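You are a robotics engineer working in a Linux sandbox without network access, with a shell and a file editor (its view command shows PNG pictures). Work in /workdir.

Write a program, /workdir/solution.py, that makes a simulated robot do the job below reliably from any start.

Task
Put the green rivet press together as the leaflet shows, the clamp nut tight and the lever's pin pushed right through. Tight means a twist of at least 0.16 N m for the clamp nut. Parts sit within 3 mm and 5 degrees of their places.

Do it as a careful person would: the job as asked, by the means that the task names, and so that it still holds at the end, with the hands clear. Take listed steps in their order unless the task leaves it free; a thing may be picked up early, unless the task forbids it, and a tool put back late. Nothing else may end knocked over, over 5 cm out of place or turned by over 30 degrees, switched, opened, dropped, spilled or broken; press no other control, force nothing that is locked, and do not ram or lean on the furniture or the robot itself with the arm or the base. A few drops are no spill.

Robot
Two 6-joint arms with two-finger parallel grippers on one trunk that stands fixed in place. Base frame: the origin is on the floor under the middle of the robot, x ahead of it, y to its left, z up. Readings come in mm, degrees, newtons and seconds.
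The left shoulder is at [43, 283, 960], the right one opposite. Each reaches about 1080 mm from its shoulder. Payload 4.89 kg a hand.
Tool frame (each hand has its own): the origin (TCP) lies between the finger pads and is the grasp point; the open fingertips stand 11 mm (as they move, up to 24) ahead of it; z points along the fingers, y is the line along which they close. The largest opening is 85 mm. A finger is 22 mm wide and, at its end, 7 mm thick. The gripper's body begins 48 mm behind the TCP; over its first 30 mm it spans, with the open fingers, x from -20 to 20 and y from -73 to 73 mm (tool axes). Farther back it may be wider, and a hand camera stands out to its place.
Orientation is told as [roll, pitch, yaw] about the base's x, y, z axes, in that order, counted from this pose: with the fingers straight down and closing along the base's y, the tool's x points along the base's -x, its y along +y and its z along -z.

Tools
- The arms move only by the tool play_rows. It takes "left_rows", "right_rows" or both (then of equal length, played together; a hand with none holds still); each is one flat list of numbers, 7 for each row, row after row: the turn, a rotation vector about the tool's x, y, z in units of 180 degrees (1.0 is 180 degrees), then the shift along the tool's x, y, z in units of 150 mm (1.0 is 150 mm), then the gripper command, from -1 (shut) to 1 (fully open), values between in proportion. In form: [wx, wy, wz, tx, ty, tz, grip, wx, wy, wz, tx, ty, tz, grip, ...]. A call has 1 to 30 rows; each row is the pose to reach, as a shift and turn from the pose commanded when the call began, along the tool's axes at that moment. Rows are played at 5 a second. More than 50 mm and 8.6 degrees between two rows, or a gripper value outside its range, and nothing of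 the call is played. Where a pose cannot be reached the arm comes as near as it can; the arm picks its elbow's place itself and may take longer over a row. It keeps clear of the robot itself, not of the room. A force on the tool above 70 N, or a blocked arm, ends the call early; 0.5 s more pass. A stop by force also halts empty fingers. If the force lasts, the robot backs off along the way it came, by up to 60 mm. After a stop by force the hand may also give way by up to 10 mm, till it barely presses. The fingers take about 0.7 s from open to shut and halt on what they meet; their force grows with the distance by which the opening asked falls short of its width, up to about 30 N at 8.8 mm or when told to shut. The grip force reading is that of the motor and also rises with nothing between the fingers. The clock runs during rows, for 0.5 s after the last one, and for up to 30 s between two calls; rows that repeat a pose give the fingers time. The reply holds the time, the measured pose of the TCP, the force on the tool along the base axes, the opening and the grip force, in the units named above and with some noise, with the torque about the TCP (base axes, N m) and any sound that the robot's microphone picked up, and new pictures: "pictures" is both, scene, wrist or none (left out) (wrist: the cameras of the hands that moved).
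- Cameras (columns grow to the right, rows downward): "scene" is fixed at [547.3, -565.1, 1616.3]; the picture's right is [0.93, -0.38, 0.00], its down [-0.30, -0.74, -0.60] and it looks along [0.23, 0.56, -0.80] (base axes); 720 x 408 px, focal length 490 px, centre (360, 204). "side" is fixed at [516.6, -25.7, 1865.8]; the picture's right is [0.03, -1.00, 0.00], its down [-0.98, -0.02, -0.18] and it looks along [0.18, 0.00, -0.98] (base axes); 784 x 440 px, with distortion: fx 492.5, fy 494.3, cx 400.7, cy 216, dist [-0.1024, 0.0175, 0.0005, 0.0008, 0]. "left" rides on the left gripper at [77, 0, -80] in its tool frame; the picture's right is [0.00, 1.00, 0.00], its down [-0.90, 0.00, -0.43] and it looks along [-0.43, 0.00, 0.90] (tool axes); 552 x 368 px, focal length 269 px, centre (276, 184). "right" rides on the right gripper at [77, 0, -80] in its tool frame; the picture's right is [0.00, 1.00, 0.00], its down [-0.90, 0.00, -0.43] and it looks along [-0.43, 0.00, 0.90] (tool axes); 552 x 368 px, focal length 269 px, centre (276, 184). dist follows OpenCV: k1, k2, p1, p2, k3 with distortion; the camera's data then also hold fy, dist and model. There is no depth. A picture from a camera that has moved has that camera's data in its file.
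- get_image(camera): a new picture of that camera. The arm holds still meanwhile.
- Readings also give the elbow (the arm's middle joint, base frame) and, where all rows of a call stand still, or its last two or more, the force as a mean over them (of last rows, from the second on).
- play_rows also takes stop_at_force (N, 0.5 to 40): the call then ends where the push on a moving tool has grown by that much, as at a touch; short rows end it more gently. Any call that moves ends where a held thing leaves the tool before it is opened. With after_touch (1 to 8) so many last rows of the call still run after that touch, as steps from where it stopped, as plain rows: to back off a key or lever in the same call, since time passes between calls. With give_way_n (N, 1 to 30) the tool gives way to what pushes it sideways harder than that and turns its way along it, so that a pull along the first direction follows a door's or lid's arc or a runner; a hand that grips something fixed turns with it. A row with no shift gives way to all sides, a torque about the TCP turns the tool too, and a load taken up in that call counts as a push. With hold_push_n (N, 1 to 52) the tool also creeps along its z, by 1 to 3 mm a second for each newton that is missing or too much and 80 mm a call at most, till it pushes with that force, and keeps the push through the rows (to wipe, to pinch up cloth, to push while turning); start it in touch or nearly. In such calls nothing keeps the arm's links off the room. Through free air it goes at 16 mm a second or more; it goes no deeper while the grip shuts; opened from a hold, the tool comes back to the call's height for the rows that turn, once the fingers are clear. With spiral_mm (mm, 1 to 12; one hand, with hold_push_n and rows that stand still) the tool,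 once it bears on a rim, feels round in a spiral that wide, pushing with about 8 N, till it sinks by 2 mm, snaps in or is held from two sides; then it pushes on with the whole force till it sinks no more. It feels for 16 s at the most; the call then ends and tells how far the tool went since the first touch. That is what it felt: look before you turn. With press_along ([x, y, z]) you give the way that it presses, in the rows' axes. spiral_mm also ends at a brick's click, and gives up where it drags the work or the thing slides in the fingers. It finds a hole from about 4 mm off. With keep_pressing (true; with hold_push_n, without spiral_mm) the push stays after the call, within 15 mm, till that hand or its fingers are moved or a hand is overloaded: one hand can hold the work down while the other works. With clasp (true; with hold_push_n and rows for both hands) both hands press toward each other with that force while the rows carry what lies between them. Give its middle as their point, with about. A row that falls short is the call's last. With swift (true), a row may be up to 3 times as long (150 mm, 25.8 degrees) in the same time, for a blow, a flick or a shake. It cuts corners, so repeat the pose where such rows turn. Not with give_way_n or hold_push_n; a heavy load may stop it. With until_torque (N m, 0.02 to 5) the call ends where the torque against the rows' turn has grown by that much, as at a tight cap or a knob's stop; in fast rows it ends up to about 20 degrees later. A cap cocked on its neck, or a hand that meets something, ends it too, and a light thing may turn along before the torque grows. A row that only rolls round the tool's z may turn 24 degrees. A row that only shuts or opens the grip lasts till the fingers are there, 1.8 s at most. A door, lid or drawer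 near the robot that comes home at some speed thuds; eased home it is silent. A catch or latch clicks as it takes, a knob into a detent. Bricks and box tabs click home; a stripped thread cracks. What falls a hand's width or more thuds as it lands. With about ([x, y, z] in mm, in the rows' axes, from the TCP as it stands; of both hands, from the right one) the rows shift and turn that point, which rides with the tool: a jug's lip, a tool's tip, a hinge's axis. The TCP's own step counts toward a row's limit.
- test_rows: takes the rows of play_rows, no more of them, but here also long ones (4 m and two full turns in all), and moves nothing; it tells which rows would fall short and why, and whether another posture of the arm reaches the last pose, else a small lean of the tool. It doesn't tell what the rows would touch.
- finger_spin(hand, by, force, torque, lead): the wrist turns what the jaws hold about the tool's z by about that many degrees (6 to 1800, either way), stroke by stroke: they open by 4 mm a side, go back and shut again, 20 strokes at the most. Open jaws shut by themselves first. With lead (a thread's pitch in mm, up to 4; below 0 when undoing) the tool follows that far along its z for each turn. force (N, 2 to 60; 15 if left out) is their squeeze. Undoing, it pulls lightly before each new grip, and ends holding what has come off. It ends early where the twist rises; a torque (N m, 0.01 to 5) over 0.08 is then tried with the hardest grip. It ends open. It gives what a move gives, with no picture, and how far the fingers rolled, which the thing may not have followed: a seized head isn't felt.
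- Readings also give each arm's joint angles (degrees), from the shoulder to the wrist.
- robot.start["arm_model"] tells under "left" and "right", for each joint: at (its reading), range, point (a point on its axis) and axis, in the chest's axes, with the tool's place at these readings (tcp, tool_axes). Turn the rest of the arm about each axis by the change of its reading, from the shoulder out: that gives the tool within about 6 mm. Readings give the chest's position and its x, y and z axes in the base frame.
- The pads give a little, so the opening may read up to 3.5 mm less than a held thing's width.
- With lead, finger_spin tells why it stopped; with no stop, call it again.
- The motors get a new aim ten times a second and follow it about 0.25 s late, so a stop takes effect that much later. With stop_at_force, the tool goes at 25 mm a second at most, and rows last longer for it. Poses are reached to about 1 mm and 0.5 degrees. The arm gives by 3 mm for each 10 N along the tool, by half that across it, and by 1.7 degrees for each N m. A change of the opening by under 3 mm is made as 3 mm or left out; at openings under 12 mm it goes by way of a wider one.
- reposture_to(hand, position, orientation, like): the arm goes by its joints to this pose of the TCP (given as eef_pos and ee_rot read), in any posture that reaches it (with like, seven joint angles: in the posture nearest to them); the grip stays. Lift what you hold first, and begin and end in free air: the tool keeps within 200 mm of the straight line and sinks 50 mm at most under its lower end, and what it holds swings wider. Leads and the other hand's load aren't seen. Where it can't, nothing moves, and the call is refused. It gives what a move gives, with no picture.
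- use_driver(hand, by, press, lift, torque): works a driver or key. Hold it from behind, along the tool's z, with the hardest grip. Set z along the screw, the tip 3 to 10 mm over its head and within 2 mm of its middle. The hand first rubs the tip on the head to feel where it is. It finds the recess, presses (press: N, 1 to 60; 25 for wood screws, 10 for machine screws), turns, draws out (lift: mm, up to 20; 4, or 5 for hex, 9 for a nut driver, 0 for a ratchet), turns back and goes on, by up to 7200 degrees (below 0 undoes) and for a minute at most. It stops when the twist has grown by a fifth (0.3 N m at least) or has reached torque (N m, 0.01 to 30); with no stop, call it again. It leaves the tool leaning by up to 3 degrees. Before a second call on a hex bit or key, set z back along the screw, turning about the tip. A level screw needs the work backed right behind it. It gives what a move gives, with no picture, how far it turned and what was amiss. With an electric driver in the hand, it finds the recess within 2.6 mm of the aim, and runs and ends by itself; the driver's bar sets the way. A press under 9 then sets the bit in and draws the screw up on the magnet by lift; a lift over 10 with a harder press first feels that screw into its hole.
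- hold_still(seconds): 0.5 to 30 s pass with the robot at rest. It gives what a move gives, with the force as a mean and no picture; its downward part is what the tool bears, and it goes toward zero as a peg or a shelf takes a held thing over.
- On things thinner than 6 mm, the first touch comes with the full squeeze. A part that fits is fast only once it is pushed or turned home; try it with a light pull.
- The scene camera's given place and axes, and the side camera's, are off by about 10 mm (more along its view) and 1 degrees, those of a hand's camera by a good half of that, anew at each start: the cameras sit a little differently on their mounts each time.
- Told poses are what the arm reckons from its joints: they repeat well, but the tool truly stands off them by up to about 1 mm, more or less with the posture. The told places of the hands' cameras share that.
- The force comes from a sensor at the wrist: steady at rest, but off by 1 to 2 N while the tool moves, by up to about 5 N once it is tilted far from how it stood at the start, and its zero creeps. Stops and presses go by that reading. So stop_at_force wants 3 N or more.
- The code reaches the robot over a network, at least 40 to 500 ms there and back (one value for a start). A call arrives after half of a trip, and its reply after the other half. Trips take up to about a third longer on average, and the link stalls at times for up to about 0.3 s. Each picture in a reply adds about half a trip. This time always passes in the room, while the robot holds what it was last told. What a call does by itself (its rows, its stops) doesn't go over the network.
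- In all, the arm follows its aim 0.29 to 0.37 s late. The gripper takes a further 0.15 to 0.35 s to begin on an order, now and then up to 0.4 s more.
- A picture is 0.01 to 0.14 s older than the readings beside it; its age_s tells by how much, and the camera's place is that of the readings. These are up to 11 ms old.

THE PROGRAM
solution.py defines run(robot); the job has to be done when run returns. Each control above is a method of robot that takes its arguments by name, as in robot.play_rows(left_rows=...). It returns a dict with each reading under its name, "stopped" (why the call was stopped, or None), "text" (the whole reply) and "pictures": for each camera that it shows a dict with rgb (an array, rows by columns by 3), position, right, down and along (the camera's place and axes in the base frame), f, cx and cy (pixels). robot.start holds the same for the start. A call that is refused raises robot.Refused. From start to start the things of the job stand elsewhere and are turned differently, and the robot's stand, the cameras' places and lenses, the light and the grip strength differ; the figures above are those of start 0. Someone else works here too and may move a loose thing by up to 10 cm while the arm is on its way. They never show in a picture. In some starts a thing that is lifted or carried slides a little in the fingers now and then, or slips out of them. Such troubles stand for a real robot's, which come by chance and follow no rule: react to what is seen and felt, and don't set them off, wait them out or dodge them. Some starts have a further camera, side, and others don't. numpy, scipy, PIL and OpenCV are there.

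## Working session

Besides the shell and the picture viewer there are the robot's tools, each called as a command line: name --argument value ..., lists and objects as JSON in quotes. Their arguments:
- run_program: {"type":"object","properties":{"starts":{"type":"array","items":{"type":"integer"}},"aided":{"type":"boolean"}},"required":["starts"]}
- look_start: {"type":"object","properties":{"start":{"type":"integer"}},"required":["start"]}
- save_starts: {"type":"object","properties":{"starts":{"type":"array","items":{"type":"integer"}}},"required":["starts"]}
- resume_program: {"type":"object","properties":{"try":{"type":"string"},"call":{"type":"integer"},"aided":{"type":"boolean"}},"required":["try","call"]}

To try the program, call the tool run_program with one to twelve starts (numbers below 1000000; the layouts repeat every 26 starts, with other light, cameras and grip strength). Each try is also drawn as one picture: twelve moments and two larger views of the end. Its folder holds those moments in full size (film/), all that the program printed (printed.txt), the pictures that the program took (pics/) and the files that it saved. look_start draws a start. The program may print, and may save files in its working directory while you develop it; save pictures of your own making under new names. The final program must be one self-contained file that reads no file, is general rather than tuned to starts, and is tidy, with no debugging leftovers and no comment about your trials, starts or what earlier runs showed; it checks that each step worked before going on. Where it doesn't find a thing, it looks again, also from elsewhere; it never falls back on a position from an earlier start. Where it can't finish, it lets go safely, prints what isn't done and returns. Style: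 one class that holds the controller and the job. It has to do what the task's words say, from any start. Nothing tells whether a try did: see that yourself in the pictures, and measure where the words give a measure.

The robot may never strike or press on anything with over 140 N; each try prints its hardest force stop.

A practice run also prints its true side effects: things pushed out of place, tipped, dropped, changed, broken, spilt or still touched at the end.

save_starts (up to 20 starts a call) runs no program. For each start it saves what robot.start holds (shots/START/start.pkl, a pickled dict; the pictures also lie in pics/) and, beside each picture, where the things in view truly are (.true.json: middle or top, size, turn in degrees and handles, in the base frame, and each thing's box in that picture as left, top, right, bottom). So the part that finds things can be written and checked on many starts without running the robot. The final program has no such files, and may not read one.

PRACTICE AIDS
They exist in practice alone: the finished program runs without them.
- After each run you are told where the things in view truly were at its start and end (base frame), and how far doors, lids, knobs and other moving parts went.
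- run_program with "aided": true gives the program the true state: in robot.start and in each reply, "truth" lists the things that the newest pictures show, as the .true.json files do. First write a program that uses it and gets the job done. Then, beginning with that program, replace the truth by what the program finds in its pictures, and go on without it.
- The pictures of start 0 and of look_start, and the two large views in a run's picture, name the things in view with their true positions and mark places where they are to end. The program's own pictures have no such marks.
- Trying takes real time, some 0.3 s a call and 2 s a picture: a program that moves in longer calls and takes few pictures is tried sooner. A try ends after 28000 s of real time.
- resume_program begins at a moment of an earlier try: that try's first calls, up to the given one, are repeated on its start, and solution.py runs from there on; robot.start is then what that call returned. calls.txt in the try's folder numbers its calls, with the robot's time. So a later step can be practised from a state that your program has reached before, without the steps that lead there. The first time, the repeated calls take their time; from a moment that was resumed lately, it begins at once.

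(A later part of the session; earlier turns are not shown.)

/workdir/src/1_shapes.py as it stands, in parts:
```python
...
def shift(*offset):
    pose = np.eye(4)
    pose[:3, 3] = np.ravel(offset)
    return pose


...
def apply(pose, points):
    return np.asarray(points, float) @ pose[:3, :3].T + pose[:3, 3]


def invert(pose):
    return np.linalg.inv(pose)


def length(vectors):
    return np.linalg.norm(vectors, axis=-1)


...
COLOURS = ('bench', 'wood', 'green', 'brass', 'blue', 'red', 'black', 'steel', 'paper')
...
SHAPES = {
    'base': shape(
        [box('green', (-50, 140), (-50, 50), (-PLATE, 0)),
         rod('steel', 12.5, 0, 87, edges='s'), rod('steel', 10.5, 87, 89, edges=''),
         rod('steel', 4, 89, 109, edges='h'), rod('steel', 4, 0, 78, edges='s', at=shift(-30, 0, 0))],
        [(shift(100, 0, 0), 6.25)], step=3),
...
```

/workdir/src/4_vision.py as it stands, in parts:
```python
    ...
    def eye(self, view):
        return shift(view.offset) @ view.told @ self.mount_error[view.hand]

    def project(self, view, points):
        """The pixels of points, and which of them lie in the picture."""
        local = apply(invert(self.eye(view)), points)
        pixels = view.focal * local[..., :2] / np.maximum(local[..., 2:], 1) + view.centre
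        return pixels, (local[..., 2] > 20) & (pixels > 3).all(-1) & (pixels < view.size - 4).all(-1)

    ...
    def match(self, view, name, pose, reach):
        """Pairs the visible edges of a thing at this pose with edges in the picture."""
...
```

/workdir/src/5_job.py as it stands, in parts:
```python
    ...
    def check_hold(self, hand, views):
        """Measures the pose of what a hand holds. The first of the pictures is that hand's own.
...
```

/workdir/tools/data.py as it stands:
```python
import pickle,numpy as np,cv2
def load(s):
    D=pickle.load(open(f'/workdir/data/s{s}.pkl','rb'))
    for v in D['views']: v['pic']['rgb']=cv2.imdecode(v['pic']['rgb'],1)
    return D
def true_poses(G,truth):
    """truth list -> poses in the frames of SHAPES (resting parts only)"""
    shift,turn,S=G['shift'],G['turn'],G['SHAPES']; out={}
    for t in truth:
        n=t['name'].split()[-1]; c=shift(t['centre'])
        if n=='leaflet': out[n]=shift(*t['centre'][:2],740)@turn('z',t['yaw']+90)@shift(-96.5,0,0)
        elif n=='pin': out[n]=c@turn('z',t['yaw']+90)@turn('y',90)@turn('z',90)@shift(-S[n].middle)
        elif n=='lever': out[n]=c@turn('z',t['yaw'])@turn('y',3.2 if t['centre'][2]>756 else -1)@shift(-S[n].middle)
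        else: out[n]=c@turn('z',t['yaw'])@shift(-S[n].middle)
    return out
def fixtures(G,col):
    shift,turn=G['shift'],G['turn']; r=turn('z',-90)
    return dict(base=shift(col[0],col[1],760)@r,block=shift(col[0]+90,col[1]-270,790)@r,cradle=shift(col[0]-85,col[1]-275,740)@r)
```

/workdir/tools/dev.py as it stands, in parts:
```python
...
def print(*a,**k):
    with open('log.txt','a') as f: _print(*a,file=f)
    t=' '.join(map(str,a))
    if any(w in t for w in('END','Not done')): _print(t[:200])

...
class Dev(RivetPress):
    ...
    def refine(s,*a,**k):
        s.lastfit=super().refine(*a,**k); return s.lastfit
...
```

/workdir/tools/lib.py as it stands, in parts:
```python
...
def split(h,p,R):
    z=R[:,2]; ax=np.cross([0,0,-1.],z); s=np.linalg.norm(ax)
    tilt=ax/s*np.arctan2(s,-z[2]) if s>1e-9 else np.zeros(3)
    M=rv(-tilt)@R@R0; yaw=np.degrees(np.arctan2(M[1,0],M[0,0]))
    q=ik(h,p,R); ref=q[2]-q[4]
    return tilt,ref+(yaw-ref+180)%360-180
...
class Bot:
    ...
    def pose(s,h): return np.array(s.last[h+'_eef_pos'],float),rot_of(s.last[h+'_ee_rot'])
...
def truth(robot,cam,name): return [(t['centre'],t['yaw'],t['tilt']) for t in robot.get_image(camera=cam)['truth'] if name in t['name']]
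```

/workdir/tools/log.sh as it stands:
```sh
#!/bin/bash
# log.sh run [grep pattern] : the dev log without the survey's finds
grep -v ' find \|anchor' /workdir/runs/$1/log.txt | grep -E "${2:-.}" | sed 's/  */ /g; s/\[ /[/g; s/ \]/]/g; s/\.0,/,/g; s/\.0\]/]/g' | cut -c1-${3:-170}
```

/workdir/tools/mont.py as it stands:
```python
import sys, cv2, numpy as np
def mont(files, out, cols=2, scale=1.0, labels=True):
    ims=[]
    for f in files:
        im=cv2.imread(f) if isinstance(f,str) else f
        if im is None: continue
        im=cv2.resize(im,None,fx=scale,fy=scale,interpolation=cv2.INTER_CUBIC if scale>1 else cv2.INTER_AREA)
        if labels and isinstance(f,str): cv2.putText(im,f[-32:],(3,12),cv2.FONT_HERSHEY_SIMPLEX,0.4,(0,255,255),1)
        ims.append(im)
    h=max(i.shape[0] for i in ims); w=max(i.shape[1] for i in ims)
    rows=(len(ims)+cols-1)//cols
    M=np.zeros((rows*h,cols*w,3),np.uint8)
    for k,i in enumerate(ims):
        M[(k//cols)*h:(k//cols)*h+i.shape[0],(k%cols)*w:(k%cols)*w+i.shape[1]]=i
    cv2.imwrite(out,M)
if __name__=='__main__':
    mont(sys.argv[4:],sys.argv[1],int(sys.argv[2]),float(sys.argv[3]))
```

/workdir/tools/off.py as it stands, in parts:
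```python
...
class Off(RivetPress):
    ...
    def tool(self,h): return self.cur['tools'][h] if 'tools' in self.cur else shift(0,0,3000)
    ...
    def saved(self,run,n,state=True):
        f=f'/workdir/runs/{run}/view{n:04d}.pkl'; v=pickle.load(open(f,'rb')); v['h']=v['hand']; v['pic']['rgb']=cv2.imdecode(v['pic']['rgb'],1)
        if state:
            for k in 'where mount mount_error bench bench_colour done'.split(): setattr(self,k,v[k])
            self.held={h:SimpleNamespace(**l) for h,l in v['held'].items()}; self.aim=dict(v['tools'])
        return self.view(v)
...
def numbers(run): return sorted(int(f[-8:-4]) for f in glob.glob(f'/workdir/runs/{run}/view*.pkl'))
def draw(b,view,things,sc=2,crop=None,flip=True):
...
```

```bash
cd /workdir && for r in 26 30 32 27; do echo == $r; tools/log.sh 041_start$r 'TROUBLE|LOSE|PECKS|DOUBT|STOP|SOUND|SHORT|RELAY|ROLL|nip|home|push pin|refind|ACROSS|sits' 210; done
```

```text
== 26
[111 337s] sits die True [0.1 0.2 0.1] sup 0.76 col 0.46 err [-0. 0. -0.] true [790, 0, 763] yaw -45 tilt 0
[139 399s] sits guard True [-0.2 -0. 0.7] sup 0.88 col 0.57 err [-0.3 -0.2 0.4] true [790, 0, 769] yaw -6 tilt 0
[163 451s] sits collar True [-0.2 0.1 1.2] sup 0.71 col 0.18 err [-0.2 -0. 1.] true [790, 100, 790] yaw -89 tilt 0
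[188 504s] sits head True [0.3 -1. 0.5] sup 0.65 col 0.47 err [0.2 -0.2 1.5] true [790, 60, 865] yaw -90 tilt 2
[216 554s] sits nut True [-0.2 0.1 0.2] sup 0.75 col 0.54 err [-0.3 0. 0.4] true [790, 100, 866] yaw -1 tilt 0
 STOP 315 stopped in row 21 (left hand): the torque grew by the amount asked; the commanded pose is now the measured one
[336 860s] nip True -3 -3 -3 -3 -3 -3 7 8 11 13 14 15 17 16 18 21 21
[338 862s] sits nut True [0.1 -0.3 1.2] sup 0.77 col 0.64 err [-0. -0.4 0.9] true [790, 100, 858] yaw 13 tilt 0
[365 914s] ACROSS spring [713.7, 76.7, 960.6] [0.2, -54.8, -45.2] 10s
[378 931s] sits spring True [0.1 -0.5 0.4] sup 0.78 col 0.62 err [0.2 0.6 0.8] true [790, -1, 864] yaw -166 tilt 1
[409 997s] sits ram True [0. -0.1 0.4] sup 0.68 col 0.81 err [0.6 -0.6 0.7] true [790, 0, 844] yaw 145 tilt 1
[410 998s] RELAY pin right cost 5.1 open 27 w 18 pick [869.7 -307.6 769.6] yaw 9 lean 20 -> [645.1 30. 769.7] yaw 0 lean 20 2s
 STOP 468 stopped in row 15 (right hand): the held thing left the tool; the commanded pose is now the measured one
 SOUND 468 heard: thud, thud
[468 1114s] TROUBLE RuntimeError('the right hand was stopped on its way') ['logged', 'hang_lever', 'present', 'travel']
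[468 1114s] LOSE lever err [85.5 115.1 132.6] true [705, -210, 803] yaw -90 tilt 3
[476 1130s] refind lever [695.8 -100.1 750.4] up 0.1 views 1 col 0.83 sup 0.77 err [-0.2 -0.1 -0.6] 10s
[479 1143s] refind lever [696.6 -99.5 750.2] up 0.1 views 2 col 0.89 sup 0.73 err [0.6 0.5 -0.8] 27s
[479 1143s] ROLL -84.23201625199137
[484 1187s] LOSE lever err [0.6 0.5 -0.8] true [696, -100, 751] yaw -9 tilt 99
[489 1194s] refind lever [698.3 -100.5 751.1] up 1.0 views 1 col 0.82 sup 0.72 err [0.3 0.5 0.1] 12s
[492 1209s] refind lever [698.2 -100.2 750.2] up 1.0 views 2 col 0.90 sup 0.76 err [0.2 0.8 -0.8] 25s
[492 1209s] RELAY lever right cost 3.7 open 28 w 10 pick [668.6 -89.9 771.] yaw -19 lean 10 -> [759.9 -358.8 772.1] yaw -90 lean 10 5s
 STOP 528 stopped in row 15 (right hand): the held thing left the tool; the commanded pose is now the measured one
 SOUND 528 heard: thud, thud
[528 1303s] TROUBLE RuntimeError('the right hand was stopped on its way') ['logged', 'hang_lever', 'present', 'travel']
[528 1303s] LOSE lever err [20.3 178.1 158.2] true [758, -389, 797] yaw -90 tilt 178
[536 1319s] refind lever [732.7 -252.3 750.5] up 0.2 views 1 col 0.84 sup 0.73 err [0.7 -0.3 -0.5] 12s
[540 1335s] refind lever [732.3 -252.7 751.] up 0.1 views 2 col 0.89 sup 0.80 err [0.3 -0.7 -0.] 33s
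[540 1335s] ROLL -86.4551697453004
[545 1380s] LOSE lever err [0.3 -0.7 -0.] true [732, -252, 751] yaw -97 tilt 81
[549 1385s] refind lever [721.4 -252.1 751.1] up 1.0 views 1 col 0.77 sup 0.72 err [1.4 -0.1 -0.9] 13s
[552 1401s] refind lever [721.3 -252. 751.1] up 1.0 views 2 col 0.80 sup 0.79 err [1.3 0. -0.9] 29s
[580 1476s] ACROSS lever [768.7, 14, 976.3] [-0.1, -55.2, -15.1] 9s
[591 1492s] push lever PECKS 22.6 1.4 [0.5, -1.3, -1.8]
[604 1516s] push pin PECKS 21.3 21.0 0.3 [-2.2, -1.1, 0]
[612 1531s] home False [0.9 2.7 -26.] [-2.6, -1.9, 2]
[627 1550s] sits lever True [0.4 0.7 0.] sup 0.78 col 0.43 err [0.2 -0.1 -0.2] true [790, -65, 898] yaw -90 tilt 2
== 30
[108 312s] sits die True [0.5 -0.3 0.3] sup 0.76 col 0.52 err [0.8 -0.4 -0.5] true [840, -50, 763] yaw -45 tilt 0
[136 377s] sits guard True [-0.4 -0.3 0.7] sup 0.87 col 0.52 err [-0.2 0.5 -0.1] true [840, -51, 769] yaw 27 tilt 0
[161 439s] sits collar True [0.4 -0.2 0.3] sup 0.73 col 0.23 err [1. -0.3 -0.5] true [840, 50, 790] yaw -149 tilt 0
[190 505s] sits head True [0.1 -1.6 -0.1] sup 0.58 col 0.50 err [0.6 -0.7 0.3] true [840, 10, 865] yaw -90 tilt 2
[212 549s] sits nut True [0.1 0.1 -0.] sup 0.81 col 0.59 err [0.7 -0. -0.4] true [840, 50, 866] yaw -58 tilt 0
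 STOP 311 stopped in row 23 (left hand): the torque grew by the amount asked; the commanded pose is now the measured one
[325 867s] nip True -1 -1 -1 -2 -1 -2 19 20 23 23
[327 869s] sits nut True [0.2 0. 0.4] sup 0.77 col 0.67 err [0.8 -0.1 -0.5] true [840, 50, 858] yaw -46 tilt 0
[351 924s] ACROSS spring [763.7, 27.2, 958.7] [0.1, -55.1, -44.9] 10s
[376 960s] push spring PECKS 4.9 4.7 4.8 4.8 5.0 4.8 2.1 [-0.6, -0.1, 0.8]
[376 960s] TROUBLE RuntimeError('the spring does not go in') ['logged', 'fit', 'insert', 'insert']
[386 986s] ACROSS spring [840.3, 59, 958.5] [-0.5, -55.1, -89.5] 9s
[417 1030s] push spring PECKS 2.8 3.7 3.9 3.6 2.6 3.8 4.2 [0, 0.2, 1.3]
[417 1030s] TROUBLE RuntimeError('the spring does not go in') ['logged', 'fit', 'insert', 'insert']
[430 1063s] SHORT [695.7 -132.1 980.2] [680.2 -82.9 1058.8] time_s: 1062.9 | left_eef_pos: [680.2, -82.9, 1058.8] | left_ee_rot: [3.4, -50, 25.7] | left_ft_force: [-0.3, -0.6, -0.8] | left_wrist_torque: [0.07, 
[432 1068s] ACROSS spring [715.6, -15.6, 1018.3] [-0.1, -40.1, -15] 11s
[460 1105s] push spring PECKS 9.0 10.9 13.6 15.5 14.5 10.9 11.9 [0.4, -0.4, -0.4]
[460 1105s] TROUBLE RuntimeError('the spring does not go in') ['logged', 'fit', 'insert', 'insert']
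[494 1178s] ACROSS spring [764, 27.7, 956.3] [0.1, -55, -44.9] 11s
[506 1191s] push spring PECKS 4.8 1.6 [-1, 0.1, 0.6]
[511 1204s] sits spring True [-0. 0.5 0.1] sup 0.81 col 0.66 err [-0.2 0.5 -0.6] true [842, -50, 864] yaw -116 tilt 1
[535 1260s] sits ram True [-0.1 -0.2 0.2] sup 0.84 col 0.30 err [0.1 -0.1 -0.4] true [842, -50, 844] yaw 175 tilt 1
[536 1262s] RELAY pin right cost 2.9 open 36 w 18 pick [769. -390.7 769.1] yaw 27 lean 15 -> [677.2 -0. 769.1] yaw 0 lean 15 1s
[597 1387s] ACROSS lever [838.8, -38.5, 981.5] [0.2, -40, -29.9] 12s
[620 1427s] push pin -0.8 [-3.5, -1.7, -1.4]
[628 1444s] home False [1. 1.5 -26.] [-3.4, -0.1, 0.4]
[643 1466s] sits lever True [-0.3 -0.5 0.3] sup 0.67 col 0.34 err [-0.2 -0.2 0.4] true [840, -116, 897] yaw -90 tilt 3
== 32
[122 378s] sits die True [-0.1 -0.2 0.1] sup 0.83 col 0.48 err [-0.1 -0.4 0.] true [790, -50, 763] yaw -45 tilt 0
[155 448s] sits guard True [-0.6 -0.2 0.8] sup 0.88 col 0.55 err [-0.6 -0.4 0.6] true [790, -50, 769] yaw -49 tilt 0
[161 458s] LOSE collar err [-9.7 68.3 -0.1] true [975, -58, 770] yaw 149 tilt 0
[165 464s] refind collar [975.3 -59.5 769.9] up 1.0 views 1 col 0.59 sup 0.90 err [0.3 -1.5 -0.1] 1s
 STOP 185 stopped in row 8 (right hand): the held thing left the tool; the commanded pose is now the measured one
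 SOUND 185 heard: thud
[185 507s] TROUBLE RuntimeError('the right hand was stopped on its way') ['logged', 'fit', 'present', 'travel']
[185 507s] LOSE collar err [-39.3 22.4 110.2] true [975, -58, 815] yaw 149 tilt 0
[196 535s] sits collar False [0.1 -0.3 0.4] sup 0.11 col 0.02 err [-173.8 142.5 31.3] true [964, -93, 759] yaw -98 tilt 90
[201 550s] refind collar [964.8 -92.7 758.7] up -0.0 views 1 col 0.72 sup 0.84 err [0.8 0.3 -0.3] 3s
[204 557s] refind collar [964.7 -92.4 758.9] up 0.0 views 2 col 0.81 sup 0.88 err [0.7 0.6 -0.1] 7s
[204 557s] RELAY collar right cost 3.4 open 56 w 38 pick [979. -94.5 776.7] yaw -8 lean 20 -> [654.4 30. 776.4] yaw 0 lean 20 1s
[266 682s] push collar PECKS 89.7 89.7 89.5 89.6 89.6 89.6 89.6 [0.2, 0.2, 0.7]
[266 682s] TROUBLE RuntimeError('the collar does not go in') ['logged', 'fit', 'insert', 'insert']
[274 695s] hold collar gap 36.7 F 38.1 shift [1. -0.2 -0.5] turn [-0. 0. -0.] sup 0.59 DOUBT err [1.2 1.9 1.5] true [789, 47, 906] yaw -1 tilt 178
[277 704s] ACROSS collar [760.8, -58.4, 977.5] [0, -55, 74.8] 10s
[295 744s] sits collar True [0.1 0.1 0.5] sup 0.63 col 0.26 err [0.2 -0. 0.4] true [790, 50, 790] yaw -1 tilt 180
[319 796s] sits head True [0.5 -1.3 0.6] sup 0.70 col 0.49 err [-0.5 -0.5 1.6] true [791, 10, 865] yaw -90 tilt 2
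[341 837s] sits nut True [-0.1 -0.3 0.4] sup 0.82 col 0.65 err [-0. -0.4 0.7] true [790, 50, 866] yaw 66 tilt 0
 STOP 440 stopped in row 23 (left hand): the torque grew by the amount asked; the commanded pose is now the measured one
[452 1140s] nip True 1 2 2 1 2 1 26 26
[454 1142s] sits nut True [-0.1 -0.8 1.2] sup 0.81 col 0.66 err [-0.1 -1. 1.] true [790, 50, 858] yaw 76 tilt 0
[481 1206s] ACROSS spring [712.4, 27.2, 959] [0, -54.9, -45.4] 10s
[497 1231s] sits spring True [-0. -0.3 0.9] sup 0.87 col 0.56 err [-0.1 -0.2 1.5] true [791, -50, 864] yaw 60 tilt 1
[520 1280s] sits ram True [0.3 -0.5 -0.3] sup 0.78 col 0.85 err [-0.3 0.1 0.4] true [791, -50, 844] yaw -151 tilt 1
[521 1282s] ROLL 49.51577498963898
[526 1300s] LOSE lever err [0.4 -1. 0.7] true [730, -323, 751] yaw 76 tilt 45
[531 1306s] refind lever [722.1 -322. 751.3] up 1.0 views 1 col 0.78 sup 0.75 err [0.1 -1. -0.7] 4s
[531 1306s] RELAY pin right cost 4.8 open 27 w 18 pick [876.9 -362. 769.7] yaw -15 lean -10 -> [627. -0. 769.5] yaw -0 lean -10 2s
[592 1440s] ACROSS lever [771.3, -28.6, 978.5] [0.1, -55.2, -30.4] 10s
[608 1470s] push pin -1.3 [-7.2, -1, 0]
[616 1486s] home False [0.8 2.9 -26.2] [-4.1, -1.2, 0]
[631 1506s] sits lever True [1.5 -0. 0.5] sup 0.80 col 0.28 err [0.4 0.2 1.3] true [791, -116, 897] yaw -90 tilt 3
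== 27
[120 428s] sits die True [-0.1 -0.1 0.] sup 0.79 col 0.43 err [0.1 -0.2 -0.] true [840, -50, 763] yaw -90 tilt 0
[153 505s] sits guard True [0.1 -0.1 0.8] sup 0.88 col 0.56 err [0.3 -0.2 0.6] true [840, -50, 769] yaw -65 tilt 0
[179 567s] sits collar True [-0.2 0.2 0.9] sup 0.77 col 0.39 err [0.1 0.2 0.7] true [840, 50, 790] yaw 88 tilt 0
[180 568s] RELAY head left cost 5.2 open 44 w 25.5 pick [971.5 91.2 836.5] yaw -53 lean 30 -> [730. 205.3 836.3] yaw 90 lean 30 0s
[227 669s] sits head True [0.6 -1.5 0.3] sup 0.69 col 0.26 err [-0.1 -0.6 1.3] true [841, 10, 865] yaw -90 tilt 2
[251 717s] sits nut True [0. -0.2 0.6] sup 0.79 col 0.56 err [0.3 -0.2 0.9] true [840, 50, 866] yaw -74 tilt 0
 STOP 350 stopped in row 19 (left hand): the torque grew by the amount asked; the commanded pose is now the measured one
[373 1068s] nip True 0 0 0 0 0 -1 9 11 11 13 14 14 17 17 19 19 21 23 24
[375 1070s] sits nut True [-0. -0.4 1.1] sup 0.79 col 0.53 err [0.3 -0.4 0.9] true [840, 50, 858] yaw -63 tilt 0
[400 1141s] ACROSS spring [839.6, -18.6, 1004] [0.1, -20.1, -90.2] 10s
[418 1167s] push spring PECKS 1.8 1.9 1.9 1.9 -1.4 [-1.3, -1.6, 5.2]
[424 1183s] sits spring True [0.1 -0.2 1.1] sup 0.78 col 0.54 err [1.1 -0.2 1.5] true [840, -50, 864] yaw 178 tilt 1
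[450 1249s] sits ram True [-0.3 -0.6 -0.4] sup 0.82 col 0.83 err [0.3 0.8 0.1] true [840, -51, 844] yaw -63 tilt 1
[451 1251s] RELAY pin right cost 6.4 open 26 w 8 pick [996.8 -309. 769.9] yaw 22 lean 10 -> [708.3 0. 769.6] yaw 0 lean 10 3s
 STOP 507 stopped in row 7 (right hand): the held thing left the tool; the commanded pose is now the measured one
[509 1377s] TROUBLE RuntimeError('the lever has slipped out') ['fetch', 'pick', 'check_hold', 'check_hold']
[509 1377s] LOSE lever err [-0.7 -1. 45.8] true [755, -259, 758] yaw -90 tilt 3
[517 1394s] refind lever [756. -259.1 758.1] up 1.0 views 1 col 0.81 sup 0.81 err [1. -0.1 0.1] 14s
[520 1411s] refind lever [756. -259.2 758.2] up 1.0 views 2 col 0.89 sup 0.85 err [1. -0.2 0.2] 33s
[541 1485s] ACROSS lever [817.7, -35.3, 974.7] [-0.2, -54.8, -15] 9s
[562 1524s] push pin -1.1 [-4.8, -0.9, 0]
[570 1542s] home False [0.9 1.7 -24.8] [-4.1, 0.1, 1.1]
[585 1565s] sits lever True [-0. -0.6 0.4] sup 0.80 col 0.16 err [0.1 0.7 1.2] true [840, -117, 897] yaw -90 tilt 3
```

```bash
cd /workdir && awk '/STEP fit spring/,/STEP fit ram/' runs/041_start30/log.txt | sed 's/  */ /g; s/\[ /[/g; s/ \]/]/g; s/\.0,/,/g; s/\.0\]/]/g' | cut -c1-200; echo; awk '/STEP fit spring/,/STEP fit ram/' runs/041_start27/log.txt | sed 's/  */ /g; s/\[ /[/g; s/ \]/]/g; s/\.0,/,/g; s/\.0\]/]/g' | cut -c1-200; grep -h 'push spring' runs/038_*/log.txt runs/039_*/log.txt runs/041_*/log.txt | cut -c1-100
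```

```text
[328 870s] STEP fit spring cpu 167
[328 870s] plan spring right cost 1.4 open 40 w 22 pick [714.8 21.3 778.9] yaw 15 lean 10 -> [840.2 -53.5 887.5] yaw 89 lean 11 2s
[336 892s] polish spring col 0.63 sup 0.88 err [-0.3 0.1 -0.4] true [718, 22, 755] yaw 168 tilt 0
[339 896s] polish spring col 0.63 sup 0.88 err [-0.5 0.3 -0.3] true [718, 22, 755] yaw 168 tilt 0
[345 906s] hold spring gap 22.0 F 38.8 shift [1. -0. -0.2] turn [0. 0. -0.] sup 0.81 err [-0.9 0. 0.1] true [718, 22, 800] yaw 168 tilt 0
[351 924s] ACROSS spring [763.7, 27.2, 958.7] [0.1, -55.1, -44.9] 10s
[352 924s] anchor right [0.3 0.2 0.4]
[353 924s] anchor left [-0.3 -0.1 0.1]
[353 924s] head [-0.7 0.4 60.6] [0. 0.6 -0.4] sup 0.67 err [0.6 0.1 -0.5] true [840, 11, 866] yaw -90 tilt 1
[353 924s] hold spring gap 22.0 F 38.6 shift [1.3 0.1 -0.9] turn [0. 0. -0.] sup 0.64 err [0.5 -1.6 1.5] true [840, -50, 872] yaw -118 tilt 1
[354 927s] correct spring 1.97 [-0.5 1.6 -0.9] [-0.1 0.3 0.]
[355 927s] anchor right [0.2 0.2 0.2]
[356 927s] anchor left [-0.3 -0.1 0.1]
[356 927s] head [-0.8 0.3 60.6] [0. 0.7 -0.3] sup 0.68 err [0.5 0.1 -0.5] true [840, 11, 866] yaw -90 tilt 1
[356 927s] hold spring gap 22.0 F 38.7 shift [0.2 0. -0.2] turn [0. -0. -0.] sup 0.70 err [0. -1.5 1.4] true [840, -49, 871] yaw -118 tilt 0
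[357 931s] correct spring 0.59 [-0. 0.3 0.1] [0.4 0. 0.]
[376 960s] push spring PECKS 4.9 4.7 4.8 4.8 5.0 4.8 2.1 [-0.6, -0.1, 0.8]
[376 960s] TROUBLE RuntimeError('the spring does not go in') ['logged', 'fit', 'insert', 'insert']
spring: the spring does not go in
[386 986s] ACROSS spring [840.3, 59, 958.5] [-0.5, -55.1, -89.5] 9s
[387 986s] anchor right [0.3 0.1 0.2]
[388 986s] anchor left [-0.3 -0.2 0.4]
[388 986s] head [-0.6 -0. 60.2] [-0.1 0.5 0.] sup 0.59 err [0.5 0.1 -0.7] true [840, 11, 866] yaw -90 tilt 1
[388 986s] hold spring gap 22.0 F 38.6 shift [2.4 0.1 -2.9] turn [0. -7. -0.] sup 0.79 err [0.4 -3.9 3.5] true [840, -49, 871] yaw -117 tilt 0
[389 989s] correct spring 5.79 [0.1 5.6 -2.4] [-7.1 0.2 0.]
[390 989s] anchor right [0.3 -0. 0.2]
[391 989s] anchor left [-0.3 -0.2 0.4]
[391 989s] head [-0.7 0. 60.2] [-0.1 0.6 0.] sup 0.59 err [0.6 0.1 -0.8] true [840, 11, 866] yaw -90 tilt 1
[391 989s] hold spring gap 22.0 F 38.9 shift [2.6 0. -3.3] turn [0. -6.6 0.] sup 0.77 err [0.6 -6.7 6.9] true [840, -46, 869] yaw -117 tilt 7
[392 993s] correct spring 6.27 [-0. 4.6 -4.3] [-6.3 0.4 0.]
[393 993s] anchor right [0.5 0.2 0.4]
[394 993s] anchor left [-0.3 -0.2 0.4]
[394 993s] head [-0.5 0.1 60.2] [-0.1 0.5 0.2] sup 0.56 err [-0.3 -0. -0.8] true [841, 11, 866] yaw -90 tilt 1
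[394 993s] hold spring gap 22.0 F 38.6 shift [-6.7 0.3 7.1] turn [-0. 0. -0.] sup 0.73 err [-0.5 0.2 0.5] true [841, -44, 869] yaw -117 tilt 12
[395 996s] correct spring 7.05 [0.2 -6.1 2.9] [-0.5 -0. 0.]
[396 996s] anchor right [0.2 0.3 0.1]
[397 996s] anchor left [-0.3 -0.2 0.4]
[397 996s] head [-0.7 0. 60.3] [-0.1 0.3 0.2] sup 0.54 err [-0.3 0.4 -0.6] true [841, 11, 866] yaw -90 tilt 1
[397 996s] hold spring gap 22.0 F 38.5 shift [-0.1 0.1 -0.] turn [-0. -0. -0.] sup 0.75 err [-0.7 0.5 0.6] true [841, -50, 867] yaw -117 tilt 10
[398 1000s] correct spring 5.34 [0.3 -0.1 5.2] [-0.3 -0.2 -0.]
[417 1030s] push spring PECKS 2.8 3.7 3.9 3.6 2.6 3.8 4.2 [0, 0.2, 1.3]
[417 1030s] TROUBLE RuntimeError('the spring does not go in') ['logged', 'fit', 'insert', 'insert']
spring: the spring does not go in
[430 1063s] SHORT [695.7 -132.1 980.2] [680.2 -82.9 1058.8] time_s: 1062.9 | left_eef_pos: [680.2, -82.9, 1058.8] | left_ee_rot: [3.4, -50, 25.7] | left_ft_force: [-0.3, -0.6, -0.8] | left_wrist_torqu
[432 1068s] ACROSS spring [715.6, -15.6, 1018.3] [-0.1, -40.1, -15] 11s
[433 1068s] anchor right [0.2 0.1 0.2]
[434 1068s] anchor left [-0. -0.5 -0.2]
[434 1068s] head [-0.1 0.8 60.2] [0. 0.7 0.2] sup 0.67 err [0.4 -0.5 -0.8] true [841, 11, 866] yaw -90 tilt 1
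[434 1068s] hold spring gap 22.0 F 38.9 shift [0.3 -0.2 0.9] turn [0. 0. 0.] sup 0.61 err [0.4 -0.2 -0.3] true [840, -49, 872] yaw 64 tilt 11
[435 1071s] correct spring 1.91 [0.9 -1.7 0.5] [0.5 -0.2 -0.]
[436 1071s] anchor right [0.3 0.1 0.1]
[437 1071s] anchor left [-0. -0.4 -0.2]
[437 1071s] head [-0.2 0.9 60.2] [-0. 0.6 0.1] sup 0.68 err [0.4 -0.4 -0.8] true [841, 11, 866] yaw -90 tilt 1
[437 1071s] hold spring gap 22.0 F 38.6 shift [-0.3 -0.1 1.] turn [-0. 13.7 0.] sup 0.81 err [0.5 -0.7 -1.4] true [841, -50, 873] yaw 64 tilt 12
[438 1076s] correct spring 4.90 [-0.1 6.5 0.7] [-14. 0.1 0.]
[439 1076s] anchor right [0.1 -0.1 0.1]
[440 1076s] anchor left [-0.1 -0.3 -0.2]
[440 1076s] head [-0.3 0.9 60.1] [-0. 0.6 -0.] sup 0.71 err [0.4 -0.3 -0.9] true [841, 11, 866] yaw -90 tilt 1
[440 1076s] hold spring gap 22.0 F 39.5 shift [0.1 0.1 -0.] turn [0. -0. -0.] sup 0.79 err [0.4 -0.8 -1.8] true [841, -50, 874] yaw 64 tilt 2
[441 1078s] correct spring 0.63 [-0.2 0.7 -0.] [-0.3 0. 0.]
[460 1105s] push spring PECKS 9.0 10.9 13.6 15.5 14.5 10.9 11.9 [0.4, -0.4, -0.4]
[460 1105s] TROUBLE RuntimeError('the spring does not go in') ['logged', 'fit', 'insert', 'insert']
spring: the spring does not go in
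[473 1136s] plan spring right cost 1.4 open 40 w 22 pick [714.6 21.5 779.1] yaw 15 lean 10 -> [841.2 -53.5 887.5] yaw 90 lean 11 3s
[476 1142s] polish spring col 0.63 sup 0.87 err [0.2 -0.2 -0.] true [717, 22, 755] yaw 169 tilt 0
[479 1146s] polish spring col 0.63 sup 0.88 err [0.1 -0.3 0.1] true [717, 22, 755] yaw 169 tilt 0
[485 1156s] hold spring gap 22.0 F 39.1 shift [0.7 0.1 0.1] turn [0. 0. -0.] sup 0.69 err [-0.6 -0.7 0.1] true [717, 22, 800] yaw 169 tilt 0
[494 1178s] ACROSS spring [764, 27.7, 956.3] [0.1, -55, -44.9] 11s
[495 1178s] anchor right [0.3 0. 0.3]
[496 1178s] anchor left [-0.2 0. -0.1]
[496 1178s] head [-0.7 0.6 60.6] [0.1 0.6 0.2] sup 0.66 err [0.1 0.1 -0.5] true [841, 11, 866] yaw -90 tilt 1
[496 1178s] hold spring gap 22.0 F 39.0 shift [0.9 0.2 -0.3] turn [0. 0. -0.] sup 0.63 err [0.7 -0.8 0.6] true [841, -50, 871] yaw -116 tilt 1
[497 1181s] correct spring 1.44 [-0.5 0.8 1.1] [0. -0.1 -0.]
[498 1181s] anchor right [0.3 0. 0.3]
[499 1181s] anchor left [-0.2 0.1 -0.1]
[499 1181s] head [-0.7 0.3 60.6] [0. 0.7 0.4] sup 0.68 err [0. 0. -0.5] true [841, 11, 866] yaw -90 tilt 1
[499 1181s] hold spring gap 22.0 F 38.4 shift [0.1 0. -0.1] turn [0. 0. -0.] sup 0.70 err [-0.2 -1.5 0.7] true [841, -49, 872] yaw -116 tilt 1
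[500 1184s] correct spring 0.73 [0.5 0.4 -0.2] [0.1 -0. -0.]
[505 1191s] anchor right [0.2 -0.1 0.3]
[506 1191s] anchor left [-0.2 0.1 -0.1]
[506 1191s] head [-0.7 0.5 60.6] [0.1 0.6 0.3] sup 0.67 err [0.2 0.1 -0.4] true [841, 11, 866] yaw -90 tilt 1
[506 1191s] hold spring gap 22.0 F 38.7 shift [-0.4 0.4 -0.] turn [-0. -6.9 0.] sup 0.72 err [-0.6 -1.2 1.] true [842, -50, 864] yaw -116 tilt 1
[506 1191s] push spring PECKS 4.8 1.6 [-1, 0.1, 0.6]
[511 1204s] anchor right [0.1 -0. 0.2]
[511 1204s] head [-0.6 0.7 60.] [0. 0.5 0.5] sup 0.61 err [0.4 0. -0.9] true [841, 11, 866] yaw -90 tilt 1
[511 1204s] sits spring True [-0. 0.5 0.1] sup 0.81 col 0.66 err [-0.2 0.5 -0.6] true [842, -50, 864] yaw -116 tilt 1
[512 1206s] STEP fit ram cpu 193

[376 1072s] STEP fit spring cpu 228
[376 1072s] plan spring right cost 4.5 open 40 w 22 pick [860.3 168.3 778.2] yaw 0 lean 45 -> [839.5 -67.1 887.4] yaw 89 lean 45 9s
[384 1104s] polish spring col 0.50 sup 0.76 err [0.5 -0. -0.5] true [876, 168, 755] yaw 89 tilt 0
[387 1108s] polish spring col 0.47 sup 0.66 err [2.9 0. -0.3] true [876, 168, 755] yaw 89 tilt 0
[393 1119s] hold spring gap 22.0 F 33.6 shift [-0.6 -0. -0.4] turn [0. -0. -0.] sup 0.64 err [1.5 0.2 -0.2] true [877, 168, 800] yaw 89 tilt 0
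[400 1141s] ACROSS spring [839.6, -18.6, 1004] [0.1, -20.1, -90.2] 10s
[401 1141s] anchor right [0.8 -0. -0.]
[402 1141s] anchor left [-0.4 -0.5 0.3]
[402 1141s] head [0. 0.4 60.2] [0.1 0.1 -0.1] sup 0.63 err [0.5 -0.2 0.1] true [840, 11, 866] yaw -90 tilt 1
[402 1141s] hold spring gap 22.0 F 33.6 shift [-0.5 -0.1 -0.5] turn [-0. -0. 0.] sup 0.56 err [1.2 1.7 -0.1] true [839, -52, 873] yaw 178 tilt 1
[403 1145s] correct spring 0.88 [0. 0.2 0.9] [-0.3 -0.1 -0.]
[417 1167s] anchor right [0.6 -0. -0.1]
[418 1167s] anchor left [-0.4 -0.5 0.3]
[418 1167s] head [-0.2 -0. 60.3] [0.1 0.3 0.2] sup 0.68 err [0.3 -0.1 0.2] true [840, 11, 866] yaw -90 tilt 1
[418 1167s] hold spring gap 22.0 F 33.8 shift [-0.4 0. -2.5] turn [0. 4.3 -0.] sup 0.74 err [0.6 0.2 1.7] true [840, -50, 864] yaw 178 tilt 1
[418 1167s] push spring PECKS 1.8 1.9 1.9 1.9 -1.4 [-1.3, -1.6, 5.2]
[424 1183s] anchor right [0.7 0. 0.3]
[424 1183s] head [-0.2 0.9 60.1] [-0. 0.3 -0.1] sup 0.68 err [1.1 -0. -0.] true [840, 11, 866] yaw -90 tilt 1
[424 1183s] sits spring True [0.1 -0.2 1.1] sup 0.78 col 0.54 err [1.1 -0.2 1.5] true [840, -50, 864] yaw 178 tilt 1
[425 1185s] STEP fit ram cpu 243
[383 969s]   push spring  -1.0 [0.3, 0.5, 4.6]
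[381 992s]   push spring  -0.0 [0.0, 0.8, 0.0]
[389 902s]   push spring PECKS 3.1 3.4 3.2 3.1 0.2 [-0.2, 0.6, 2.4]
[370 872s]   push spring  0.0 [0.2, -0.6, 0.3]
[371 882s]   push spring  -0.7 [0.5, 0.2, 3.5]
[375 903s]   push spring  0.4 [0.3, 0.3, 1.9]
[386 835s]   push spring PECKS 2.3 2.3 2.1 2.0 1.6 [-0.2, -0.9, -0.8]
[369 902s]   push spring  0.7 [-0.8, -0.1, 4.7]
[412 1162s]   push spring  -1.3 [2.2, -2.1, 2.7]
[366 951s]   push spring PECKS 1.5 1.4 1.5 1.5 -1.3 [-1.6, -0.5, 1.8]
[483 1306s]   push spring  1.2 [2.6, -0.5, 0.2]
[387 967s]   push spring  0.8 [0.2, -0.5, 1.7]
[384 1058s]   push spring  0.5 [-0.2, 0.6, 3.6]
[417 1008s]   push spring  0.3 [-0.2, -1.1, 1.0]
[419 1036s]   push spring  -1.1 [-0.2, 0.1, 2.8]
[367 919s]   push spring  0.5 [-0.2, -0.3, 1.0]
[371 918s]   push spring  -1.0 [-0.7, -1.2, 5.0]
[418 1167s]   push spring PECKS 1.8 1.9 1.9 1.9 -1.4 [-1.3, -1.6, 5.2]
[376 960s]   push spring PECKS 4.9 4.7 4.8 4.8 5.0 4.8 2.1 [-0.6, -0.1, 0.8]
[417 1030s]   push spring PECKS 2.8 3.7 3.9 3.6 2.6 3.8 4.2 [0.0, 0.2, 1.3]
[460 1105s]   push spring PECKS 9.0 10.9 13.6 15.5 14.5 10.9 11.9 [0.4, -0.4, -0.4]
[506 1191s]   push spring PECKS 4.8 1.6 [-1.0, 0.1, 0.6]
[490 1216s]   push spring  -0.1 [0.8, 0.9, 0.2]
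```

```bash
cd /workdir && cat > /tmp/v.py <<'E'
exec(open('/workdir/tools/off.py').read())
ims=[]
for run,ns in (('041_start30',(355,356)),('041_start30',(387,388)),('041_start27',(401,402))):
    b=Off(); vs=[b.saved(run,n) for n in ns]
    hand=vs[0].hand
    base=b.where['base']
    for v in vs:
        fit=b.refine('base',base,[v],(0.6,0.6,0.6,.01,.01,.01),reaches=(4,2.5,1.5,1.5)); v.offset=base[:3,3]-fit.pose[:3,3]
    b.cur['gaps'][hand]=22
    prior=shift(vs[0].offset)@vs[0].tools[hand]@invert(b.held[hand].trusted)
    p=b.check_hold(hand,vs)
    for v in vs:
        ims.append(draw(b,v,{'spring':prior},sc=5,crop=420)); ims.append(draw(b,v,{'spring':p},sc=5,crop=420))
mont(ims,'/tmp/a.png',4)
E
export OMP_NUM_THREADS=1 OPENBLAS_NUM_THREADS=1; python /tmp/v.py
```

```text
(no output)
```

View /tmp/a.png

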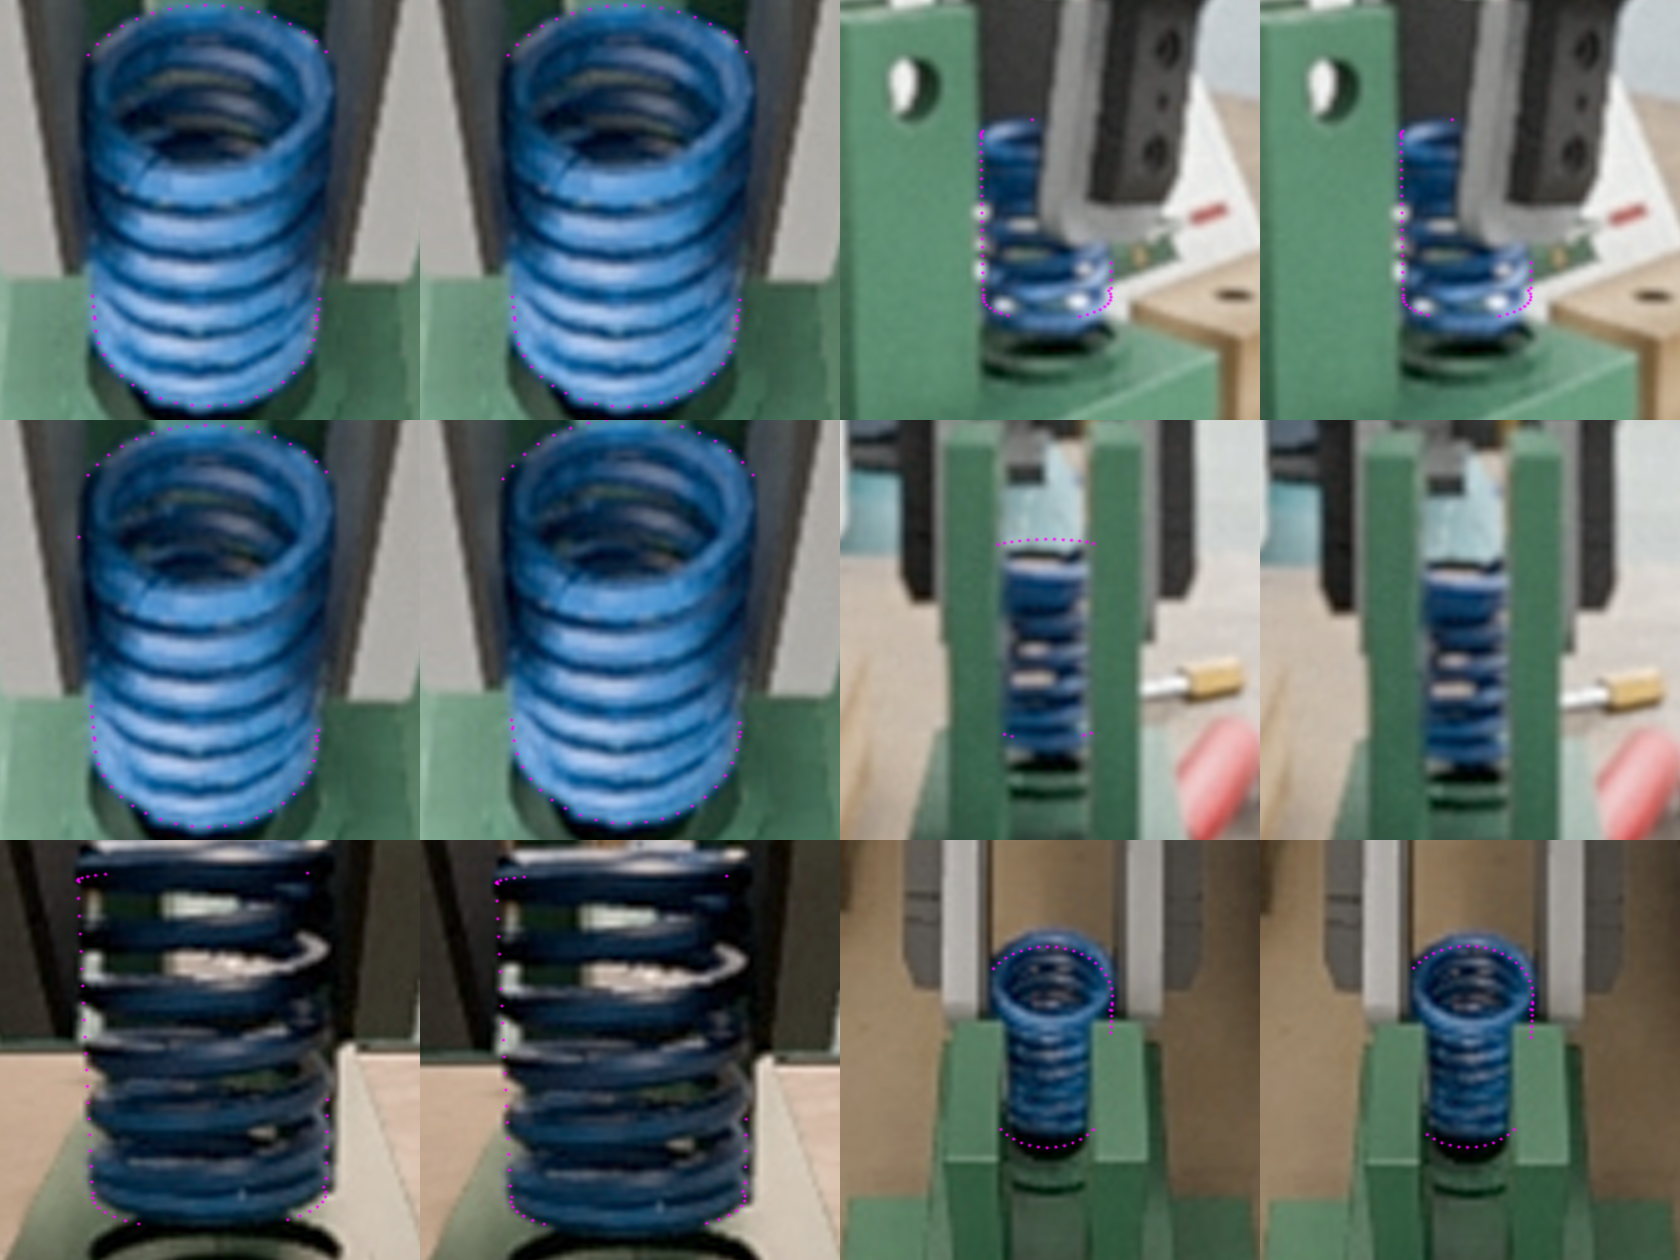

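```bash
cd /workdir && cat > tools/springs.py <<'E'
"""two-camera spring fits against the truth"""
exec(open('/workdir/tools/off.py').read())
import re
def cases(name='spring',pat='0[34][0-9]_*'):
    for run in sorted(glob.glob('/workdir/runs/'+pat)):
        run=run.split('/')[-1]
        try: L=open(f'/workdir/runs/{run}/log.txt').read().split('\n')
        except OSError: continue
        have=set(numbers(run))
        for l in L:
            m=re.match(r'\[(\d+) \d+s\] +hold '+name,l)
            if m and {int(m[1])-1,int(m[1])}<=have: yield run,int(m[1])
def load(run,n):
    b=Off(); vs=[b.saved(run,k) for k in (n-1,n)]; base=b.where['base']
    for v in vs:
        fit=b.refine('base',base,[v],(0.6,0.6,0.6,.01,.01,.01),reaches=(4,2.5,1.5,1.5)); v.offset=base[:3,3]-fit.pose[:3,3]
    b.bias=base[:3,3]-np.round(base[:3,3]/10)*10
    return b,vs
if __name__=='__main__':
    E=[]; rng=np.random.default_rng(0); noise=float(sys.argv[1]) if len(sys.argv)>1 else 0
    for run,n in cases(pat='0[34][189]_*'):
        if run<'038': continue
        b,vs=load(run,n); hand=vs[0].hand; t=vs[0].truth.get('spring') or vs[1].truth['spring']
        if t['tilt'] not in (0,1,2,178,179,180): continue
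        l=b.held[hand]; tool=shift(vs[0].offset)@vs[0].tools[hand]; m=SHAPES['spring'].middle
        prior=tool@invert(l.trusted)
        if abs(prior[2,2])<.998: continue
        if noise:
            true=shift(t['centre']+b.bias-apply(prior,m))@prior
            d=tool[:3,:3].T@(true[:3,3]-prior[:3,3])*[1,0,1]+rng.normal(size=3)*[noise,0,noise]
            prior=shift(tool[:3,:3]@d)@prior; l.trusted=invert(prior)@tool
        try: p=b.check_hold(hand,vs)
        except RuntimeError as e: print(run,n,e); continue
        e=apply(p,m)-b.bias-t['centre']; tilt=np.degrees(np.arccos(abs(p[2,2]))); E.append([*e,tilt])
        if length(e[:2])>1.1 or abs(e[2])>1.2 or tilt>3: print(run,n,'prior',apply(prior,m)-b.bias-t['centre'],'err',e,f'tilt {tilt:.1f}')
    E=np.array(E); np.set_printoptions(precision=2); print(len(E),'mean',E.mean(0),'sd',E.std(0))
E
export OMP_NUM_THREADS=1 OPENBLAS_NUM_THREADS=1; (python tools/springs.py > /tmp/s0.txt &  python tools/springs.py 1.5 > /tmp/s1.txt; wait); cat /tmp/s0.txt; tail -25 /tmp/s1.txt
```

```text
038_start5 368 prior [ 0.7 -0.7  0. ] err [ 0.8 -0.8  0.2] tilt 0.6
039_start1 412 prior [ 0.2 -0.9  0.4] err [ 0.3 -0.9  1.9] tilt 0.3
039_start16 383 prior [0.7 0.7 1.7] err [ 0.7 -0.2  1.5] tilt 0.3
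039_start16 387 prior [ 0.4 -0.4  1.5] err [ 0.6 -0.6  1.7] tilt 0.8
039_start17 384 prior [-0.8  0.2  0.6] err [-0.8 -0.3  1.4] tilt 0.3
039_start19 415 prior [ 0.6  1.4 -0.5] err [ 0.7  1.5 -0.5] tilt 0.1
039_start19 419 prior [-0.1  1.4 -0.5] err [-0.3  1.1 -0.5] tilt 0.2
041_start26 367 prior [ 0.3  1.6 -0.5] err [ 0.4  1.3 -0.2] tilt 0.4
041_start26 371 prior [ 0.7  1.5 -0.3] err [0.6 0.8 1.4] tilt 0.4
041_start27 402 prior [ 0.8  1.8 -0.7] err [0.9 1.6 0.1] tilt 0.4
041_start27 418 prior [ 0.3  1.8 -0.2] err [0.4 0.2 2. ] tilt 0.5
041_start30 353 prior [0.1 0.  1.7] err [-0.  -3.1  3.6] tilt 5.1
041_start30 356 prior [-0.5 -1.1  2.1] err [-0.5 -1.3  2.3] tilt 0.3
041_start30 388 prior [-0.1 -0.9  2. ] err [-0.2 -3.8  4.5] tilt 7.6
041_start30 496 prior [0.3 0.2 1.4] err [ 0.1 -0.7  1.5] tilt 0.6
041_start30 499 prior [-0.8 -1.2  1.4] err [-0.8 -1.4  1.6] tilt 0.6
041_start30 506 prior [-0.7 -1.5  1.8] err [-0.7 -0.6  1.4] tilt 0.6
041_start32 483 prior [-0.2  0.1  1. ] err [-0.1  0.5  1.2] tilt 0.4
36 mean [ 0.12 -0.2   0.95  0.89] sd [0.48 1.1  1.08 1.41]
038_start5 371 prior [ 0.6 -2.1  0.7] err [ 0.5 -1.2  1.3] tilt 0.7
039_start1 405 prior [0.1 1.1 3.8] err [ 0.5 -0.7  2.7] tilt 0.3
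039_start14 366 prior [-0.1 -1.5  0.8] err [ 0.  -2.8  3.3] tilt 0.6
039_start16 383 prior [ 0.7 -0.7 -0.7] err [0.8 0.2 1.3] tilt 2.7
039_start16 387 prior [ 0.4  1.2 -1. ] err [-0.1 -5.1  5. ] tilt 20.1
039_start17 380 prior [-0.1 -1.8 -2.6] err [ 0.  -1.2  2.2] tilt 0.2
039_start19 415 prior [ 0.8  1.9 -0.5] err [ 0.7  1.6 -0.6] tilt 0.1
039_start19 419 prior [ 0.1  2.1 -0.1] err [0.3 2.3 0. ] tilt 0.2
039_start9 363 prior [ 0.7  1.1 -2.5] err [ 0.3  1.1 -1.2] tilt 0.3
039_start9 367 prior [-0.4  0.6  0.5] err [-0.4 -0.4  2. ] tilt 6.7
041_start26 367 prior [ 0.3 -2.2 -1.4] err [ 0.2 -0.1  0.7] tilt 3.6
041_start26 371 prior [ 0.7  3.4 -0.4] err [0.6 0.6 1.6] tilt 0.4
041_start27 418 prior [0.3 2.4 0.4] err [0.2 2.8 1. ] tilt 0.5
041_start30 353 prior [ 0.1 -0.  -0.3] err [-0.  -1.6  2.4] tilt 0.8
041_start30 356 prior [-0.5  0.6  1.8] err [-0.5 -1.1  2.1] tilt 0.3
041_start30 388 prior [-0.1  2.  -0.5] err [-0.2 -4.   4.6] tilt 8.1
041_start30 496 prior [0.3 0.3 0.7] err [ 0.2 -2.3  2.9] tilt 4.6
041_start30 506 prior [-0.7 -0.6  1.9] err [-0.7 -0.5  1.3] tilt 0.6
041_start32 483 prior [-0.2  2.5 -0.7] err [-0.1  1.6  1.9] tilt 12.8
041_start32 486 prior [ 0.4  0.7 -1.1] err [0.5 0.4 1.6] tilt 5.0
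36 mean [ 0.11 -0.39  1.19  2.15] sd [0.48 1.52 1.35 4.04]
```

```bash
cd /workdir && cat > /tmp/v.py <<'E'
__name__='x'
exec(open('/workdir/tools/springs.py').read())
ims=[]; seen=set()
for run,n in cases(pat='0[34][189]_*'):
    if run<'038' or run in seen: continue
    seen.add(run); b,vs=load(run,n)
    for v in vs:
        T=b.where['spring']; c=b.project(v,apply(T,SHAPES['spring'].middle)[None])[0][0]; far=length(b.eye(v)[:3,3]-T[:3,3]); r=int(v.focal*55/far)
        blue=v.colours[COLOURS.index('blue')].astype(np.float32)
        for im in (v.rgb[...,::-1].copy(),np.dstack([blue*255]*3).astype(np.uint8)):
            ims.append(cv2.resize(cv2.getRectSubPix(im,(r,r),tuple(map(float,c))),(140,140),interpolation=cv2.INTER_CUBIC)[::-1,::-1])
mont(ims,'/tmp/a.png',12)
E
export OMP_NUM_THREADS=1 OPENBLAS_NUM_THREADS=1; python /tmp/v.py
```

```text
(no output)
```

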